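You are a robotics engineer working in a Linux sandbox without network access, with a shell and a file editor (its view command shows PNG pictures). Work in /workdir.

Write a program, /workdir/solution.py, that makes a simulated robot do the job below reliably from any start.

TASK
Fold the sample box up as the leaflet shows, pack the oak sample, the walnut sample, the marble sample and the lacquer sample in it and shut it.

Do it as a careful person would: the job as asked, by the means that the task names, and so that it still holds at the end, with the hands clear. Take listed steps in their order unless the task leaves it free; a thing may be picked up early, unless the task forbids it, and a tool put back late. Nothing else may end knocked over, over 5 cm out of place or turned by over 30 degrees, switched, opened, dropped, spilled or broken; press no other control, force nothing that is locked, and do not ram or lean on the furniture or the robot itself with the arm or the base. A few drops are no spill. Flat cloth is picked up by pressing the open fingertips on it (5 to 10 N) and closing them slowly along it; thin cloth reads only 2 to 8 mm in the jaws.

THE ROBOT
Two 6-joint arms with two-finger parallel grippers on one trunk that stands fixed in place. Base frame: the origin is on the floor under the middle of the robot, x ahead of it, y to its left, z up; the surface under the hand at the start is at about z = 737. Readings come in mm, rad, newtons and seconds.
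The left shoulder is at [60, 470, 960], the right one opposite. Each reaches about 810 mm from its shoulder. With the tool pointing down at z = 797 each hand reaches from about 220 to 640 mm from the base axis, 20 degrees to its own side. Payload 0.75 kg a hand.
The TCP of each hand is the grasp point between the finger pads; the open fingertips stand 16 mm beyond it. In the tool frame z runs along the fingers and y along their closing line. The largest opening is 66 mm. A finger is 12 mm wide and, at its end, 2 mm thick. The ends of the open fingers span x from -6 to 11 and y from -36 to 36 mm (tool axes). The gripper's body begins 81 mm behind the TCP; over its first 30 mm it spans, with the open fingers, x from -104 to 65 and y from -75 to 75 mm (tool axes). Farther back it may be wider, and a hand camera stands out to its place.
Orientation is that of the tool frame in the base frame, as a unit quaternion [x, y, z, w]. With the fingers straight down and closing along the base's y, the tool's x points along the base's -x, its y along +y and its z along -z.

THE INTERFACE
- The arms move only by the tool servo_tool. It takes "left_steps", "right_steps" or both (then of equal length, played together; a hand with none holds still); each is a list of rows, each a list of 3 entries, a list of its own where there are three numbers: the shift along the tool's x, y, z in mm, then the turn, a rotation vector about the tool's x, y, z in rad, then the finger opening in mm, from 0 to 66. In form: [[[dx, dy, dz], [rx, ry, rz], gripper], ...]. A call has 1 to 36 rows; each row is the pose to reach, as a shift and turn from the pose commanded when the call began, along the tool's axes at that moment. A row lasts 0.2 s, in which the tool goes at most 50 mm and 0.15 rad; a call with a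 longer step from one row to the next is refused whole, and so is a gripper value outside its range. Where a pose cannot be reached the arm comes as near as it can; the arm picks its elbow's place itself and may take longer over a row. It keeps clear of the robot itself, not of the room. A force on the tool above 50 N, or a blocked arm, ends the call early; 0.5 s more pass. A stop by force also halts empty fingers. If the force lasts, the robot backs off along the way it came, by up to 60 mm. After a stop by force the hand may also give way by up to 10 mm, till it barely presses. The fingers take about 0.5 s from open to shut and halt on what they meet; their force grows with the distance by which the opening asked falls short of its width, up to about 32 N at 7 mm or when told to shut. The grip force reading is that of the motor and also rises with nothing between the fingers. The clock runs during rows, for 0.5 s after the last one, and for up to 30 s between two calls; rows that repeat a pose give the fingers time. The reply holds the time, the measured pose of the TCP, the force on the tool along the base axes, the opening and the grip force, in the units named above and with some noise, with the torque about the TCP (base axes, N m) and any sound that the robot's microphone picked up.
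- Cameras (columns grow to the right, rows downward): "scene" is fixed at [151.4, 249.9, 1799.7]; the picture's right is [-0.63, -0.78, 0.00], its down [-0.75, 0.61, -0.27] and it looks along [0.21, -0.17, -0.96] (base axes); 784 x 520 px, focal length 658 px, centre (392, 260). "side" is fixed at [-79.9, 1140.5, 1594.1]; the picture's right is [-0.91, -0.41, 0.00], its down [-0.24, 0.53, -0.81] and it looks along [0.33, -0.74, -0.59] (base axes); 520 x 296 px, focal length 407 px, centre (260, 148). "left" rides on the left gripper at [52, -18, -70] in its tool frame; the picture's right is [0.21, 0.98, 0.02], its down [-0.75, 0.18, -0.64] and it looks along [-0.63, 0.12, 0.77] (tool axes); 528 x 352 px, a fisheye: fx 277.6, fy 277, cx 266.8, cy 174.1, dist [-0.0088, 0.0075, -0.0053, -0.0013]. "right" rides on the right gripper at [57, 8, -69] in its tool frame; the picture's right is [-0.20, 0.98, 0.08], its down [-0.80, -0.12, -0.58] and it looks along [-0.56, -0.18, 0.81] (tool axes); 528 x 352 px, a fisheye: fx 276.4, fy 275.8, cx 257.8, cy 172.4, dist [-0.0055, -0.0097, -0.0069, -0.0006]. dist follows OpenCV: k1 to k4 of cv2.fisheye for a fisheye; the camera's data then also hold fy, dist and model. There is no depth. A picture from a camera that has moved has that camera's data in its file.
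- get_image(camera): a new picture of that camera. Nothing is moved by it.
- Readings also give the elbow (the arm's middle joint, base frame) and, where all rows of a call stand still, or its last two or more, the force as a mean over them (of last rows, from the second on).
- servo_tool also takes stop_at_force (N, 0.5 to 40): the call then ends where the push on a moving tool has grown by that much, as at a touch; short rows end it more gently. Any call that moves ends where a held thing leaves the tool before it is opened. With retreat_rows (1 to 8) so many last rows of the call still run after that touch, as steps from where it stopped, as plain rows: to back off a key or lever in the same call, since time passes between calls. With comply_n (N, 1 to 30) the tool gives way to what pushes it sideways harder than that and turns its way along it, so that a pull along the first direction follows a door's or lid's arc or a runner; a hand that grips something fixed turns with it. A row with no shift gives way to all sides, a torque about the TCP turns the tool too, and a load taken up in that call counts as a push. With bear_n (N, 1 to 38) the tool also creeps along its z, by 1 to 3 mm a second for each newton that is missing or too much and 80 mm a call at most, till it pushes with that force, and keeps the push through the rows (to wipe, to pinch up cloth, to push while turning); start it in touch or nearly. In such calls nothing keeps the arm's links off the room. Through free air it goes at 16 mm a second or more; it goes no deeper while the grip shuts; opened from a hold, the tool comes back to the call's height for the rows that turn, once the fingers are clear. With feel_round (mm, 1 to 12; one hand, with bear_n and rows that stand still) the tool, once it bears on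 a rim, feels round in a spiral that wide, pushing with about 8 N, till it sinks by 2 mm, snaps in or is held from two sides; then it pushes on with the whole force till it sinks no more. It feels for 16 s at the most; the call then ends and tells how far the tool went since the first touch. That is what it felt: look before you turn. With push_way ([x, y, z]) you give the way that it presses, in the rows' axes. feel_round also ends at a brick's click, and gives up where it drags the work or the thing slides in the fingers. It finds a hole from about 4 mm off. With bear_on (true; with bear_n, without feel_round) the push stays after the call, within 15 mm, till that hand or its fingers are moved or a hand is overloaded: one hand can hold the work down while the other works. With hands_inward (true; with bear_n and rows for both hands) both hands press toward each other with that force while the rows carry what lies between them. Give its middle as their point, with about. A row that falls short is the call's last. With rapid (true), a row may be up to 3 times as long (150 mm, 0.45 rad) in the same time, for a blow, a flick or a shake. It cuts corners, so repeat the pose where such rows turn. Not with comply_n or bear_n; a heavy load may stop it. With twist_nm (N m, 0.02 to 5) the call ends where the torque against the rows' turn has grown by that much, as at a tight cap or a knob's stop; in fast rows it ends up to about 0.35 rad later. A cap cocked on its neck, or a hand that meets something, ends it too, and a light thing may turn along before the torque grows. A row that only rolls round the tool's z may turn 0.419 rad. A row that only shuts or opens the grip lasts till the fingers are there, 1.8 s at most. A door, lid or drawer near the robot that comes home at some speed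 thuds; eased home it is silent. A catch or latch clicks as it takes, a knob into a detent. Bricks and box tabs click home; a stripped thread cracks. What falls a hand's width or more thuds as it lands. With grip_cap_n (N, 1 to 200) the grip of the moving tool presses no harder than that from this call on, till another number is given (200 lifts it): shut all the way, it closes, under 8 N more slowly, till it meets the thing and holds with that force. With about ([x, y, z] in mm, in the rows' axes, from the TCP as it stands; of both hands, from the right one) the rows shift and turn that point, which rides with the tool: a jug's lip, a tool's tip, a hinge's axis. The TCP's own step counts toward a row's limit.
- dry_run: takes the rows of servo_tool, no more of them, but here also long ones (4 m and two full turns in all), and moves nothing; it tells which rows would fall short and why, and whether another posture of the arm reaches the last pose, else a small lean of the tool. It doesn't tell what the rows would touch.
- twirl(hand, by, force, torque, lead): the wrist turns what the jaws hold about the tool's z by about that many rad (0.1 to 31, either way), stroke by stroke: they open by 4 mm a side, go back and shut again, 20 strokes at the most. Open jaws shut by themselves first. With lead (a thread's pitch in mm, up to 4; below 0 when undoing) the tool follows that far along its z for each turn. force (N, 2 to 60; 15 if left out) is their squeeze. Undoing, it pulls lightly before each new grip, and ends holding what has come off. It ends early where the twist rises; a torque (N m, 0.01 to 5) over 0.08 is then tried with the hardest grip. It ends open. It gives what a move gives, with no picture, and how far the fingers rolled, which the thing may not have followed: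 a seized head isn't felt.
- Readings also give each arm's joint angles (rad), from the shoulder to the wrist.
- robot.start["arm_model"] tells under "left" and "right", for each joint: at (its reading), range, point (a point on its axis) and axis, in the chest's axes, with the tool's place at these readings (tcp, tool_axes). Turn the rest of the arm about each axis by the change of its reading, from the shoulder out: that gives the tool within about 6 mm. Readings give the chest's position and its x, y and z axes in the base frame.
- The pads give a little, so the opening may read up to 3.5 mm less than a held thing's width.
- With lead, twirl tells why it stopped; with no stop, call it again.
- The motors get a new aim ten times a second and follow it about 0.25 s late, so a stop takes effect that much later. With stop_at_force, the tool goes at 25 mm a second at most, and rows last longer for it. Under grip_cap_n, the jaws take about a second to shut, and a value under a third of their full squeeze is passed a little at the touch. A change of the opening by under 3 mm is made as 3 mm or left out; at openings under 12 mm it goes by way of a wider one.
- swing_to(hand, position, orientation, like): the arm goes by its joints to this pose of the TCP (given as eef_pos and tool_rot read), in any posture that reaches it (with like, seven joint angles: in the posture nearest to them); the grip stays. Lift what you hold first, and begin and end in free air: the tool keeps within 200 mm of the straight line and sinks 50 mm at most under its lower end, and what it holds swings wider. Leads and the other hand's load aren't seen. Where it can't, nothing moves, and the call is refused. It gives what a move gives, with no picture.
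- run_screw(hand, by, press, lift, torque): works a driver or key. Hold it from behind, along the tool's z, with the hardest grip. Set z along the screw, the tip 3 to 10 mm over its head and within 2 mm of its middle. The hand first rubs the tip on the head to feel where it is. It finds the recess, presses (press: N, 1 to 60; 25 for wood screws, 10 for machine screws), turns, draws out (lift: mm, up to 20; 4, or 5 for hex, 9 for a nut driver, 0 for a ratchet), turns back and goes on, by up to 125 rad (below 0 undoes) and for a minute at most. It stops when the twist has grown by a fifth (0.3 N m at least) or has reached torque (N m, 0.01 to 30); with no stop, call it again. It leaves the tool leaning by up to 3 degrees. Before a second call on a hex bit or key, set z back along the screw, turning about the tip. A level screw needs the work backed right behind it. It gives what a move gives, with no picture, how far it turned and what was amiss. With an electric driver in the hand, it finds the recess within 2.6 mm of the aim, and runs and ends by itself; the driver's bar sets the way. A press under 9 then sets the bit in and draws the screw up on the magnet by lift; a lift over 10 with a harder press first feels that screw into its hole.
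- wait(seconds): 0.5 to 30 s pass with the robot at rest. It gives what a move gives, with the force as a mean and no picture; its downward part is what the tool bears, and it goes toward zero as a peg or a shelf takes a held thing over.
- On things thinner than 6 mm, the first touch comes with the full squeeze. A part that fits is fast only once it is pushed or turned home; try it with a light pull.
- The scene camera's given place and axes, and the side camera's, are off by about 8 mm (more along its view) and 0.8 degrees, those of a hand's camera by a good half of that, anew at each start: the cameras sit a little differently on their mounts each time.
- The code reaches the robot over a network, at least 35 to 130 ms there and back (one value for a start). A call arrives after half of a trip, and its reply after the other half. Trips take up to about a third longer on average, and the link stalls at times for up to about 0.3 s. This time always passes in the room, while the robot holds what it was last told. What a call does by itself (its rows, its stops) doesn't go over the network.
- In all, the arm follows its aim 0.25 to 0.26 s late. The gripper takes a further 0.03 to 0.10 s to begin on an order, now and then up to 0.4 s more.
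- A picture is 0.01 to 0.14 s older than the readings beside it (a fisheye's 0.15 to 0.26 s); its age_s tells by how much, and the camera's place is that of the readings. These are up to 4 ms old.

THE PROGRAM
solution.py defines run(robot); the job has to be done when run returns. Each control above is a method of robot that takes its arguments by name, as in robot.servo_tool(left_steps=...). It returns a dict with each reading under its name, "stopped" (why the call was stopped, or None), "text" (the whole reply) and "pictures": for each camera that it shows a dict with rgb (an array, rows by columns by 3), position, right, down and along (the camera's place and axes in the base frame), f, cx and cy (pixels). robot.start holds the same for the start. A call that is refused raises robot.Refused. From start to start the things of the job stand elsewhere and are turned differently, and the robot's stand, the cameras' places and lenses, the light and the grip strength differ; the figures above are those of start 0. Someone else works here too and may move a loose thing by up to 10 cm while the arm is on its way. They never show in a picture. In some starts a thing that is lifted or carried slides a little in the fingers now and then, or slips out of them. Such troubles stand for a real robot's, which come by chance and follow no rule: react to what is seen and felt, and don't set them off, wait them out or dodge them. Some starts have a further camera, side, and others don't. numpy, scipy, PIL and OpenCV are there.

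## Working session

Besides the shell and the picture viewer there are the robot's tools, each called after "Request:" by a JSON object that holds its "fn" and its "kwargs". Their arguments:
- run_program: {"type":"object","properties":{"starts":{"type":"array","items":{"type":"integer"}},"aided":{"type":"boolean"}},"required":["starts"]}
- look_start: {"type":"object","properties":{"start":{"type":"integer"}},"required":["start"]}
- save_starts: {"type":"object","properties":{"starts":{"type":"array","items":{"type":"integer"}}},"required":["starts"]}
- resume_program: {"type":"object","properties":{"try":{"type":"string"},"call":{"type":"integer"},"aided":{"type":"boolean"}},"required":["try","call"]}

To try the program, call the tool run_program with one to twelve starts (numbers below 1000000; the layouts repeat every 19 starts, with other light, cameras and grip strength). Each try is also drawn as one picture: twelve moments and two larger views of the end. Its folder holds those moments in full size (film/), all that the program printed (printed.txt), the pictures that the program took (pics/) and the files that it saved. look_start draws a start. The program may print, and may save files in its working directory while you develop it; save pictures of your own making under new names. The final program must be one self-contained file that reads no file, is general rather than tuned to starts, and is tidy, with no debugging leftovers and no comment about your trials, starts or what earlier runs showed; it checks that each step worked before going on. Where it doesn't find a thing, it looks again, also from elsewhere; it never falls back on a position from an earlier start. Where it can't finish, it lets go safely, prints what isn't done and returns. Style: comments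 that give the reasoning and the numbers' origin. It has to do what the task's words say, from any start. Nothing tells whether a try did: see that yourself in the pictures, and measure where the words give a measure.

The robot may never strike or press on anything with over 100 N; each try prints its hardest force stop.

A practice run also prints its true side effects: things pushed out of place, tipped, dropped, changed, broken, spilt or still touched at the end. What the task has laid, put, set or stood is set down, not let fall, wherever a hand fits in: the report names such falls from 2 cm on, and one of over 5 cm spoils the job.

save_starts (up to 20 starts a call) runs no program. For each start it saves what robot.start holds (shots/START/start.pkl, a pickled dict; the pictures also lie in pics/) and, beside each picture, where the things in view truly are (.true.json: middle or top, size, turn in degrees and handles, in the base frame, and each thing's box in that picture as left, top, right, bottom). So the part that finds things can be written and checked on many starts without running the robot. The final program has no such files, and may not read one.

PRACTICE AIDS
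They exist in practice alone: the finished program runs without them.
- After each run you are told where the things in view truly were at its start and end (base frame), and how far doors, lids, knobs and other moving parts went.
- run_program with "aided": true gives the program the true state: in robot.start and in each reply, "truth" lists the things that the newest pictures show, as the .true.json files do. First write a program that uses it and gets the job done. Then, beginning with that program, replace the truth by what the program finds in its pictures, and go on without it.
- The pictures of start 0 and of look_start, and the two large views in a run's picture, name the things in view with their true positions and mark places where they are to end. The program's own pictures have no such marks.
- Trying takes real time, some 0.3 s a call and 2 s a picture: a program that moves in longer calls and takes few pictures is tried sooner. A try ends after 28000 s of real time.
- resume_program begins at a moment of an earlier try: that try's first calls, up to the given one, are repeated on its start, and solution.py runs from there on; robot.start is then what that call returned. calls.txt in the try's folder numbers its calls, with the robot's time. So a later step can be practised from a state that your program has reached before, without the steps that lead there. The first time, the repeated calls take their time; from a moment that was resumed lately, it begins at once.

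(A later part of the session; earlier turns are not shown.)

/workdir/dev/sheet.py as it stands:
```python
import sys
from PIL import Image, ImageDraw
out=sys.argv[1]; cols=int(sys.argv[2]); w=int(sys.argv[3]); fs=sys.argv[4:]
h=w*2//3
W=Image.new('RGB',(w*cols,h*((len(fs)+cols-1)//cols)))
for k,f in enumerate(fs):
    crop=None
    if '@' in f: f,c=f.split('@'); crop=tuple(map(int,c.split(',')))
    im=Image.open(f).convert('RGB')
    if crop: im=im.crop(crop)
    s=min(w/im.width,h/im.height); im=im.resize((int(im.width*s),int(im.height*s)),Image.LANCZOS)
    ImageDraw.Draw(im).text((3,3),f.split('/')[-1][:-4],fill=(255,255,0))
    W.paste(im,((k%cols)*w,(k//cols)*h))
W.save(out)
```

```bash
cd /workdir && cat src/e_fold.py
```

```text
# ---------------------------------------------------------------- folding

# A crease bends elastically by 14 degrees and yields beyond. Held for some seconds,
# it comes to rest at 0.6 of the farthest angle that it was bent to.
KEPT, SET_TIME = 0.6, 14


def check(bench, panel, low, high):
    if not low <= bench.blank.angle[panel] <= high:
        raise Setback(f"the {panel} stands at {bench.blank.angle[panel]:.0f} degrees")


def overbend(bench, panel, rest):
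    """How far to bend a crease for it to rest at an angle; farther if it fell short before."""
    short = rest - bench.blank.angle[panel]
    return (rest + (min(short, 8) if short < 25 else 0)) / KEPT


def pry(bench, arm, panel, length, inset, places):
    """Raise a flat panel's edge, so that a finger gets under it.

    One fingertip presses on the card `inset` short of the crease and the other draws
    the edge toward it, `length` beyond; then the hand tips over with the edge.
    """
    blank, rig = bench.blank, bench.rig
    _, outward, crease, _ = PANELS[panel]
    span = length + inset

    def make(along, lean, flip):
        def at(finger, out, z, tilt, width):
            point = level(outward) * (crease + out) + level(outward + 90) * along + UP * z
            return blank.touch(point, outward, lean, tilt, flip, width, finger)

        # The pad finds the edge by pushing the blank a little. The jaws must shut while
        # one tip is on the card and the other still on the table, at a tilt of -3 to -1;
        # as the tilt is not known that well, they shut in three stages.
        return [at(1, length + 8, 10, -7, span + 3), at(1, length + 8, 0, -7, span + 3),
                at(1, length - 6, 0, -7, span + 3),
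                *[at(0, length - 7 - span / 2, 1.5, tilt, span - less)
                  for tilt, less in ((-3.7, -3), (-3.7, 0), (-2.2, 0), (-2.2, 3.1), (-0.7, 3.1), (-0.7, 6.2))],
                *[at(-1, -inset - 6, 2, tilt, span - tilt / 6) for tilt in (12, 27, 42)],
                at(-1, -inset - 6, 2, 30, span), at(-1, -inset - 6, 8, 5, span + 8)]

    way = bench.alone(f"lift the {panel}", rig.ways(
        arm, make, product(places, (0, 10, -10, 20, -20, 30, -30), FLIPS),
        lambda along, lean, flip: 0.05 * abs(along) + 0.6 * abs(lean), sample_balls(bench.samples.values())))
    bench.reach(way, UP * 60)
    bench.expect({panel: 28})
    bench.skim(arm, way.poses[1:3])
    DEV.state(bench, "edge", arm)  # DEV
    poses = [shifted(pose, arm.pose.p - way.poses[2].p) for pose in way.poses[3:]]
    arm.push = -UP * 18
    # 10 N holds the edge by friction and does not crush it.
    rig.move(arm, [pose for pose in poses[:6] for _ in range(3)], grip_cap_n=10)
    DEV.state(bench, "shut", arm)  # DEV
    rig.move(arm, [opened(pose, span - less) for pose, less in zip(poses[6:9], (6.2, 9.3, 9.3))], turn=0.13)
    DEV.state(bench, "tipped", arm)  # DEV
    rig.wait(5)
    DEV.state(bench, "held", arm)  # DEV
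    arm.push = -UP * 5
    rig.move(arm, poses[9:], grip_cap_n=200)
    bench.leave(arm, UP * 45)
    bench.look(arm, level(outward)[1] * crease)


def fold_side(bench, side):
    """Leaflet, step 2: a finger pushes a side wall up and over."""
    blank, rig, arm = bench.blank, bench.rig, bench.rig.left
    _, outward, crease, _ = PANELS[side]
    if blank.angle[side] < 16:
        pry(bench, arm, side, 48, 10, (0, 30, -30, 60, -60))
        check(bench, side, 16, 100)
    over = np.linspace(92, 140, 5)  # any farther, and its ears wedge on the flat walls

    def make(y, lean, first_tilt, flip):
        def at(angle, r, tilt, less=(0, 0)):
            out, z = r * cos_sin(angle) + CARD / 2 * cos_sin(angle - 90) + (crease, CARD / 2) - less
            return blank.touch(level(outward) * out + (0, y, z), outward, lean, tilt, flip, 60, 1)

        # Up to upright the edge rides on the pad, 11 mm above its tip; then the tip pushes.
        return [at(7, 53, first_tilt), *[at(angle, 48, first_tilt, (4, 11)) for angle in (19, 35, 50, 65, 80)],
                *[at(angle, 37, 0) for angle in over]]

    if blank.angle[side] < 77:
        ways = rig.ways(arm, make, product((25, 45, 65), (0, 10, 20, 30, -10, -20, -30), (-8, 0), FLIPS),
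                        lambda y, lean, tilt, flip: 0.1 * y + 0.15 * abs(lean) + tilt, sample_balls(bench.samples.values()))
        way = bench.held(f"fold the {side}", ways, [(-40, 2), (-60, 2), (-105, 2)], [0])
        bench.reach(way, UP * 60)
        bench.expect({side: 81, **{ear: blank.angle[ear] for ear in PANELS if PANELS[ear].parent == side}})
        inward = -level(outward + blank.yaw)
        arm.push = 2 * inward
        rig.move(arm, way.poses[1:7], step=5)
        arm.push = 3 * inward - 4 * UP
        rig.move(arm, way.poses[7:], step=5)
        rig.insist(arm)
        DEV.state(bench, "over", arm)  # DEV
        rig.wait(SET_TIME)
        arm.push = np.zeros(3)
        rig.move(arm, way.poses[-2:5:-1] + [shifted(way.poses[6], -18 * inward)], step=8, touching=True)
        bench.leave(arm, UP * 35)
        bench.look(arm, 0)
    check(bench, side, 77, 100)


def fold_ear(bench, ear):
    """Leaflet, step 3: jaws that do not quite grip turn an ear in about its crease."""
    blank, rig = bench.blank, bench.rig
    side = PANELS[ear].parent
    back = PANELS[ear].outward > 0
    # A back ear that is short of square jams the back wall; the front wall pushes its own in.
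    arm, rest, least = (rig.left, 93, 87) if back else (rig.right, 86, 76)
    edge = (level(PANELS[side].outward) * 137.5 + level(PANELS[ear].outward) * 118)[:2]
    over = overbend(bench, ear, rest)

    def make(lean, flip):
        def at(angle, lead, width, pulled=0):
            def pinch(angles):
                return blank.folded(angles).pinch(ear, edge, PANELS[side].outward, 0, flip, width)

            top = pinch({ear: angle, side: blank.angle[side] - pulled}).p
            R = tipped(bearing(arm.shoulder - top), lean) @ pinch({ear: angle + lead, side: 90}).R
            return Pose(top + 13 * R[:, 2], R, width)

        # The side is pulled out a little, or the ear would catch on the flat wall's edge.
        start = blank.angle[ear]
        first = [at(angle, lead, 9, DEV.pull) for angle, lead in ((-3, 0), (0, 18), (25, 18)) if start < 20]
        return [at(start, 0, 36), at(start, 0, 9), *first,
                *[at(angle, 18, 9) for angle in np.linspace(max(start, 40), over, 7)],
                at(125, 18, 9), at(115, 12, 9), at(108, 5, 16), at(100, 0, 28)]

    if blank.angle[ear] < least:
        ways = rig.ways(arm, make, product((0, 8, 15, 22, 30), FLIPS), lambda lean, flip: 0.7 * lean)
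        spots = [(-40, 2), (-60, 2), (-105, 2)] if back else [(40, 2), (65, 2), (110, 2), (150, 2)]
        way = bench.held(f"fold the {ear}", ways, spots, [edge[1]])
        bench.reach(way, UP * 40)
        bench.expect({ear: rest})
        rig.move(arm, way.poses[1:2], dwell=3, grip_cap_n=200)
        rig.move(arm, way.poses[2:-4], step=6, touching=True)
        rig.insist(arm)
        DEV.state(bench, "over", arm)  # DEV
        rig.wait(SET_TIME)
        rig.move(arm, way.poses[-4:], step=8, dwell=2, touching=True)
        bench.leave(arm, UP * 40)
        bench.look(arm, edge[1] * 0.7)
    check(bench, ear, least, 110)


def front_strip(wall, curl, along, off):
    """Point in the box frame, `along` the inner wall and `off` its outer face.

    `wall` is the front wall's angle and `curl` the sum of the two creases at its top,
    of which the outer one yields first.
    """
    top = np.interp(curl, [0, 28, 108, 180], [0, 14, 95, 90])
    out, z = (48.1 * cos_sin(wall) + 6.9 * cos_sin(wall + top) + along * cos_sin(wall + curl)
              + off * cos_sin(wall + curl - 90))
    return vec(0, -86.5 - out, CARD / 2 + z)


def straddle(blank, rear, front, lean, flip):
    """The pose with one fingertip on each of two points in the box's middle plane."""
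    tilt = bearing((front - rear)[1:] * [-1, 1])
    return blank.touch(rear, -90, lean, tilt, flip, norm(front - rear), -1)


def fold_front(bench):
    """Leaflet, steps 4 and 5: raise the front wall, roll it over the ears and lock it.

    The back of one finger pushes the strip up and over. Then the other finger backs
    the wall, and the jaws close the inner wall on it.
    """
    blank, rig, arm = bench.blank, bench.rig, bench.rig.right
    creases = ("front wall", "wall top", "inner wall")
    if sum(blank.angle[panel] for panel in creases) < 14:
        pry(bench, arm, "inner wall", 46.5, 14, (0,))
        check(bench, "inner wall", 14, 100)

    def make(lean, flip):
        rising = [blank.touch(front_strip(wall, curl, along, 3), -90, lean, tilt, flip, width, -1)
                  for wall, curl, along, tilt, width in (
                      (0, 8, 54, -40, 0), (0, 15, 37, -40, 0), (15, 22, 37, -40, 20), (30, 22, 37, -38, 50),
                      (45, 22, 37, -36, 62), (60, 25, 37, -36, 62), (75, 30, 37, -36, 62),
                      (90, 45, 37, -36, 62), (92, 70, 37, -36, 62), (92, 95, 37, -36, 62))]
        closing = [straddle(blank, front_strip(92, curl, 37, 1.5) + (0, -1, 3), vec(0, -88, 16), lean, flip)
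                   for curl in range(105, 181, 15)]
        return rising + closing + [rocked(closing[-1], 20)]

    def rocked(pose, angle):
        top, R = blank.to_base((0, -88, 49)), tipped(blank.yaw + 90, angle)
        return Pose(top + R @ (pose.p - top), R @ pose.R, 0)

    ways = rig.ways(arm, make, product((0, 10, -10, 20, -20, 30, -30), FLIPS), lambda lean, flip: 0.6 * abs(lean),
                    sample_balls(bench.samples.values()))
    # The holder has let go by the time of the last four poses.
    ways = [way._replace(balls=way.balls[:len(way.balls) * 13 // 17]) for way in ways]
    way = bench.held("fold the front wall", ways, [(40, 2), (65, 2), (110, 2)], [-110])
    DEV.mark(bench, 8, "front")  # DEV
    bench.reach(way, UP * 50 - level(blank.yaw + 90) * 15)
    bench.expect(dict.fromkeys(creases, 90))
    rig.clicks = 0
    rig.move(arm, way.poses[1:8], step=6, touching=True, grip_cap_n=200)
    DEV.state(bench, "up", arm)  # DEV
    arm.push = 2 * level(blank.yaw + 90) - 6 * UP
    DEV.slow(bench, arm, way.poses[8:12], ("left",), step=5)
    DEV.state(bench, "curl", arm)  # DEV
    bench.rest(bench.holder)
    rig.move(arm, way.poses[12:-1], step=5)
    rig.move(arm, [opened(arm.goal, 0)], dwell=3)
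    DEV.state(bench, "pinch", arm)  # DEV
    # Rocking the pinched wall inward brings its tabs down into their slots.
    pinched, arm.push = arm.pose, -14 * UP
    for angle in (8, 12, 16, 20, 24, 28):
        if rig.clicks < 2:
            rig.move(arm, [rocked(pinched, angle)], turn=0.05, dwell=1)
            DEV.state(bench, f"rock {angle}", arm)  # DEV
    arm.push = np.zeros(3)
    rig.move(arm, [opened(arm.goal, 30), opened(pinched, 30)], dwell=2, touching=True)
    bench.leave(arm, UP * 65)
    if rig.clicks:
        bench.blank.angle.update({panel: 90 for panel in PANELS if "side" in panel or "front ear" in panel})
    bench.look(arm, -60)
    if not rig.clicks:
        raise Setback("the front wall's tabs did not click home")
    check(bench, "front wall", 80, 100)


def lid_slope(blank):
    """The lid's angle with the table: 0 when flat, 180 when shut."""
    return blank.angle["back wall"] + blank.angle["lid"]


def lid_point(blank, along, panel="lid"):
    """The point of the box frame on the outside of lid or flap, `along` from its crease."""
    R, shift = blank.frames()[panel]
    return blank.to_box(R @ vec(0, PANELS[panel].crease + along, 0) + shift)


def look_at_lid(blank):
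    return lid_point(blank, 110)[1:]


BOX_HOLDS = [(0, 2), (-25, 2), WALL_TOP]


def raise_back_wall(bench):
    """Leaflet, step 6: lift the lid by its flap; the back wall's crease, being farthest, yields."""
    blank, rig, arm = bench.blank, bench.rig, bench.rig.left
    if lid_slope(blank) + blank.angle["flap"] < 14:
        pry(bench, arm, "flap", 39.5, 10, (0, 30, -30))
        check(bench, "flap", 14, 100)

    def make(lean, flip):
        def at(wall, lid, slope, width=7):
            angles = {"back wall": wall, "lid": lid, "flap": slope - wall - lid}
            return blank.folded(angles).pinch("flap", (0, 316), 90, lean, flip, width)

        # The hand clears the table at 45 degrees and stays within reach up to 75.
        start = max(blank.angle["back wall"], 0)
        first = shifted(at(start, 0, 45, 34), UP * 2)
        return [shifted(first, level(blank.yaw + 90) * 25), first,
                *[at(start + (90 - start) * part, 6 * part, 45 + 30 * part) for part in np.linspace(0, 1, 10)],
                at(75, 3, 68), at(64, 0, 60), at(53, 0, 53), at(53, 0, 53, 50)]

    if blank.angle["back wall"] < 35:
        ways = rig.ways(arm, make, product((0, 15, -15, 30, -30), FLIPS), lambda lean, flip: 0.3 * abs(lean))
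        way = bench.held("raise the back wall", ways, BOX_HOLDS, [240])
        bench.reach(way, UP * 50)
        bench.expect({"back wall": 52, "lid": 0, "flap": 0})
        rig.move(arm, way.poses[1:3], step=6, dwell=3, touching=True, grip_cap_n=200)
        DEV.state(bench, "grip", arm)  # DEV
        rig.move(arm, way.poses[3:-4], step=12, touching=True)
        DEV.state(bench, "over", arm)  # DEV
        rig.wait(SET_TIME)
        rig.move(arm, way.poses[-4:], step=12, dwell=3, touching=True)
        bench.leave(arm, -45 * arm.goal.R[:, 2])
        bench.look(arm, *look_at_lid(blank))
    check(bench, "back wall", 35, 100)


def fold_in_jaws(bench, panel, point, rest, least, lid_to=None):
    """Leaflet, step 7: grip a wing or the flap of the raised lid and turn it with the hand.

    The lid would dodge a push, but not a twist. It may be led to the slope `lid_to`
    meanwhile, to keep the hand within reach.
    """
    blank, rig, arm = bench.blank, bench.rig, bench.rig.left
    over = overbend(bench, panel, rest)

    def make(lean, flip):
        start, wall = blank.angle[panel], blank.angle["back wall"]
        low = wall if lid_to is None else min(wall, lid_to - blank.angle["lid"])

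        def at(angle, wall, width=0):
            return blank.folded({panel: angle, "back wall": wall}).pinch(panel, point, 90, lean, flip, width)

        end = min(wall, low + 12)
        return [at(start, wall, 50),
                *[at(start + (over - start) * part, wall + (low - wall) * part) for part in np.linspace(0, 1, 9)],
                at((over + rest) / 2, low), at(rest, end), at(rest, end, 30)]

    if blank.angle[panel] < least:
        ways = rig.ways(arm, make, product((0, 15, -15, 30, -30), FLIPS), lambda lean, flip: 0.5 * abs(lean))
        way = bench.held(f"fold the {panel}", ways, BOX_HOLDS, look_at_lid(blank))
        bench.reach(way, -(360 - point[1]) * way.poses[0].R[:, 2])
        bench.expect({"back wall": blank.angle["back wall"], panel: rest})
        rig.move(arm, way.poses[1:2], dwell=4, touching=True, grip_cap_n=200)
        DEV.state(bench, "grip", arm)  # DEV
        rig.move(arm, way.poses[2:-3], step=8, touching=True)
        DEV.state(bench, "over", arm)  # DEV
        rig.wait(SET_TIME)
        rig.move(arm, way.poses[-3:], step=8, dwell=3, touching=True)
        bench.leave(arm, -(360 - point[1]) * arm.goal.R[:, 2])
        bench.look(arm, *look_at_lid(blank))
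    check(bench, panel, least, 100)


def shut_lid(bench):
    """Leaflet, step 8: bring the lid over, tuck the flap in and press the lid flush."""
    blank, rig = bench.blank, bench.rig
    if lid_slope(blank) < 100:
        swing_lid_over(bench)
    # The tuck pushes the box backward, so the left fingertips stand behind it as a stop.
    stops = rig.ways(rig.left, lambda lean, flip: [blank.touch(vec(0, y, z), 0, lean, 0, flip)
                                                   for y, z in ((112, 6), (97, 3), (97, 0))],
                     product((45, 55), FLIPS), lambda lean, flip: 0.1 * lean)
    way = rig.best(stops, "back the box")
    bench.reach(way, -90 * way.poses[0].R[:, 2])
    rig.move(rig.left, way.poses[1:2], step=5, touching=True)
    rig.left.push = -12 * UP
    rig.move(rig.left, way.poses[2:])
    DEV.state(bench, "stop", rig.left)  # DEV
    bench.release()
    bench.look(rig.right, -20, 90)
    tuck_flap(bench)
    bench.leave(rig.left, UP * 70 + level(blank.yaw + 90) * 40)
    bench.rest(rig.left)
    bench.look(rig.right, -40, 50)
    if not 176 < lid_slope(blank) < 186:
        raise Setback("the lid is not flush")


def lid_at(blank, slope, flap=None):
    """The box with its lid at a slope; the back wall gives way first, up to upright."""
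    wall = min(slope - 6, 90)
    return blank.folded({"back wall": wall, "lid": slope - wall, "flap": flap or blank.angle["flap"]})


def swing_lid_over(bench):
    """Two fingertips push the lid from behind till it stays leaning over the box."""
    blank, rig, arm = bench.blank, bench.rig, bench.rig.left

    def make(last_lean, flip):
        def at(slope):
            lean = np.interp(slope, [40, 150], [62, last_lean])
            return blank.touch(lid_point(lid_at(blank, slope), 125), 0, lean, 0, flip)

        return [*map(at, np.linspace(lid_slope(blank) - 9, 150, 12)), *map(at, (135, 120, 105, 90))]

    ways = rig.ways(arm, make, product((38, 48, 58), FLIPS))
    way = bench.held("swing the lid over", ways, [WALL_TOP], look_at_lid(blank))
    bench.reach(way, -70 * way.poses[0].R[:, 2])
    bench.expect({"back wall": 75, "lid": 36})
    rig.move(arm, way.poses[1:-4], step=12, touching=True)
    DEV.state(bench, "over", arm)  # DEV
    rig.wait(SET_TIME)
    rig.move(arm, way.poses[-4:], step=12, touching=True)
    DEV.state(bench, "free", arm)  # DEV


def tuck_flap(bench):
    """One fingertip lowers the lid while the other bends the flap in behind the front wall.

    The flap has to be past 96 degrees to get in. It then springs back against the wall,
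    which holds the lid shut.
    """
    blank, rig, arm = bench.blank, bench.rig, bench.rig.right

    def make(lean, flip):
        def on_lid(box, tilt):
            return blank.touch(lid_point(box, 140), -90, lean, tilt, flip, OPEN, -1)

        def on_both(slope, flap):
            box = lid_at(blank, slope, flap)
            return straddle(blank, lid_point(box, 140), lid_point(box, 23, "flap"), lean, flip)

        start = lid_slope(blank)
        clear = blank.folded({"lid": blank.angle["lid"] - 4})
        return [on_lid(clear, -10), *[on_lid(lid_at(blank, slope), -18) for slope in np.linspace(start, 158, 5)[1:]],
                on_both(158, 70), on_both(158, 95), on_both(158, 118), on_both(165, 118), on_both(171, 112),
                straddle(blank, vec(0, -53, 64), vec(0, -83, 56), lean, flip),
                straddle(blank, vec(0, -53, 51), vec(0, -83, 51), lean, flip)]

    way = rig.best(rig.ways(arm, make, product((0, 10, -10, 20, -20, 30, -30), FLIPS),
                            lambda lean, flip: 0.4 * abs(lean)), "tuck the flap in")
    bench.reach(way, -45 * way.poses[0].R[:, 2])
    bench.expect({"back wall": 90, "lid": 90})
    rig.move(arm, way.poses[1:5], step=10, touching=True, grip_cap_n=200)
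    DEV.state(bench, "low", arm)  # DEV
    arm.push = 5 * level(blank.yaw + 90) - 2 * UP
    rig.move(arm, way.poses[5:8], step=4, dwell=2)
    rig.insist(arm)
    DEV.state(bench, "bent", arm)  # DEV
    rig.move(arm, way.poses[8:10], step=4)
    DEV.state(bench, "in", arm)  # DEV
    arm.push = -4 * UP
    rig.move(arm, way.poses[10:], step=4)
    rig.insist(arm)
    DEV.state(bench, "flush", arm)  # DEV
    rig.wait(SET_TIME)
    blank.angle["flap"] = 90
    bench.leave(arm, UP * 50)
```

```bash
cd /workdir && python3 dev/sheet.py /tmp/s1.png 2 528 runs/060_start4/pics/410_left.png runs/060_start4/pics/412_left.png runs/060_start4/pics/414_left.png runs/060_start4/pics/416_left.png; cat src/z_dev.py
```

```text
import pickle, time, zlib, base64, traceback
def freeze(o,top=False):
    if isinstance(o,Arm) and not top: return ('@arm',o.name)
    if isinstance(o,Rig): return ('@rig',[freeze(a.__dict__) for a in o.arms],{k:v for k,v in o.__dict__.items() if k not in('robot','arms','left','right')})
    if isinstance(o,View): return ('@obj','View',freeze({k:v for k,v in o.__dict__.items() if k in 'arm rgb focal centre fisheye p R robot_balls reading width on_tool'.split()}))
    if isinstance(o,(Bench,Blank,Table)): return ('@obj',type(o).__name__,freeze({k:v for k,v in o.__dict__.items() if k!='sightings'}))
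    if isinstance(o,Way): return None
    if hasattr(o,'_fields'): return ('@nt',type(o).__name__,[freeze(x) for x in o])
    if isinstance(o,dict): return {k:freeze(v) for k,v in o.items()}
    if isinstance(o,(list,tuple)): return type(o)(freeze(x) for x in o)
    if isinstance(o,np.ndarray): return o.astype(np.float16) if o.size>20000 and o.dtype==float else o.copy()
    return o
def thaw(o,C):
    if isinstance(o,tuple) and o and isinstance(o[0],str) and o[0][:1]=='@':
        if o[0]=='@arm': return getattr(C['rig'],o[1])
        if o[0]=='@nt': return globals()[o[1]](*thaw(o[2],C))
        if o[0]=='@rig':
            r=C['rig']=Rig.__new__(Rig); r.__dict__.update(o[2]); r.robot=C.get('robot'); r.arms=[Arm.__new__(Arm) for _ in o[1]]; r.left,r.right=r.arms
            for a,d in zip(r.arms,o[1]): a.__dict__.update(thaw(d,C))
            return r
        k=globals()[o[1]]; x=k.__new__(k); x.__dict__.update(thaw(o[2],C))
        if k is Bench: x.sightings=[]; x.__dict__.setdefault('last_look',(x.rig.left,0,20))
        return x
    if isinstance(o,dict): return {k:thaw(v,C) for k,v in o.items()}
    if isinstance(o,(list,tuple)): return type(o)(thaw(x,C) for x in o)
    if isinstance(o,np.ndarray) and o.dtype==np.float16: return o.astype(float)
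    return o
def abbr(n): return dict(flap='FL',lid='L').get(n) or ''.join(w[0] for w in n.split()).upper()
class Dev:
    n=0; truth={}; f=None; t=0; STATE=None; first=0; last=99; cheat=False; k=0; match=None; quiet=('plan look','plan rest','plan take','plan fold','plan raise','plan swing')
    def log(s,*a):
        if ' '.join(map(str,a[:2])).startswith(s.quiet): return
        if s.f is None: s.f=open('log.txt','w')
        with np.printoptions(precision=1,suppress=True,linewidth=250): print(f'#{s.n}',*a,file=s.f,flush=True)
    def reply(s,control,r):
        s.n+=1; s.t=r.get('t',s.t); s.take(r); s.force={k:r.get(k+'_force',s.force.get(k)) for k in('left','right')}
        for l in r['text'].split('\n'):
            if l and not l.startswith(('t:','left_','right_','chest','left joints','right joints','taken','stops so far')): s.log('!!',control,l[:160])
    def take(s,r):
        s.fresh={t['name'].replace('sample box ','').replace('lid ',''):dict(t,n=s.n) for t in r.get('truth',[])}; s.truth=dict(s.truth,**s.fresh)
    def save(s,name,obj): open(name+'.pkz','wb').write(zlib.compress(pickle.dumps(obj),1))
    def slow(s,b,arm,poses,cams=(),**k):
        for i,p in enumerate(poses):
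            b.rig.move(arm,[p],**k); s.state(b,f'{i} F{np.round(s.force[arm.name]).astype(int)}',arm)
            for c in cams: b.rig.call('get_image',camera=c)
    def mark(s,b,i,name): s.save(name,(freeze(b),i,s.n,s.truth))
    force={}
    def begin(s,b):
        s.take(b.rig.robot.start)
        if s.STATE:
            st,s.first,s.n,s.truth=pickle.loads(zlib.decompress(base64.b64decode(s.STATE))); b=thaw(st,dict(robot=b.rig.robot))
        return b
    def step(s,b,i,what):
        if not s.first<=i<=s.last+1: return True
        s.save(f'state_{i}',(freeze(b),i,s.n,s.truth)); s.log('=====',i,what,f't={s.t:.0f}'); return i>s.last
    setbacks=0; patience=4
    def give_up(s,e):
        s.setbacks+='sample' not in str(e); return s.setbacks>=s.patience
    def off(s,k):
        t=s.truth.get('sample box')
        if not t: return ''
        d=-k.to_box(vec(*t['centre'][:2],t['foot_top_z'][0]))
        return f"err {d[0]:.0f},{d[1]:.0f},{d[2]:.0f},{wrap(k.yaw-t['yaw']):.0f}".replace('-0','0')+(f" tilt{t['tilt']}" if t['tilt'] else '')
    said={}; pull=0
    def angles(s,k=None):
        out=[]
        for n in PANELS:
            t=s.fresh.get(n,{}).get('now')
            if t is None: continue
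            bad=k and abs(k.angle[n]-t)>3.5
            if abs(t-s.said.get(n,0))>1.9 or bad: s.said[n]=t; out.append(f"{abbr(n)}={t:.0f}"+(f"(est {k.angle[n]:.0f})" if bad else ''))
        return ' '.join(out)
    def state(s,b,tag,a):
        B=rot_z(b.blank.yaw); f=lambda v:','.join(str(round(x)) for x in v)
        s.log(' ',tag,f'lag {f((a.pose.p-a.goal.p)@B)} push {f(a.push@B)} w{a.width:.1f}',s.off(b.blank),s.angles())
    def sample(s,name,x,old):
        t=s.truth.get(name+' sample'); s.log('  sample',name,x.p[:2],'moved',round(norm(x.p-old)),round(float(x.score),2),*(['err',x.p[:2]-t['centre'][:2],round(wrap(2*(x.yaw-t['yaw']))/2)] if t else []))
    def before(s,b,views):
        s.fresh={k:t for k,t in s.truth.items() if t['n']>s.n-2*len(views)}
        s.save(f'look_{s.n:04d}',(freeze(b),freeze(views),s.truth,list(s.fresh)))
        if s.cheat:
            for n in PANELS:
                if 'now' in s.fresh.get(n,{}): b.blank.angle[n]=float(s.fresh[n]['now'])*(abs(s.fresh[n]['now'])>1)
            if 0<b.blank.angle['wall top']+b.blank.angle['inner wall']<50: b.blank.angle['inner wall']+=b.blank.angle['wall top']; b.blank.angle['wall top']=0
            b.unsure=[]
    def after(s,b,found):
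        k=b.blank; est=' '.join(f"{abbr(n)}={k.angle[n]:.0f}" for n in PANELS if abs(k.angle[n]-s.said.get(n,0))>1.9)
        s.log('  look',*s.match,'' if found else 'LOST',k.place[:2].round(),round(k.yaw),s.off(k),s.angles(k) if s.truth else est)
        if not s.truth: s.said.update(k.angle)
DEV=Dev()
```

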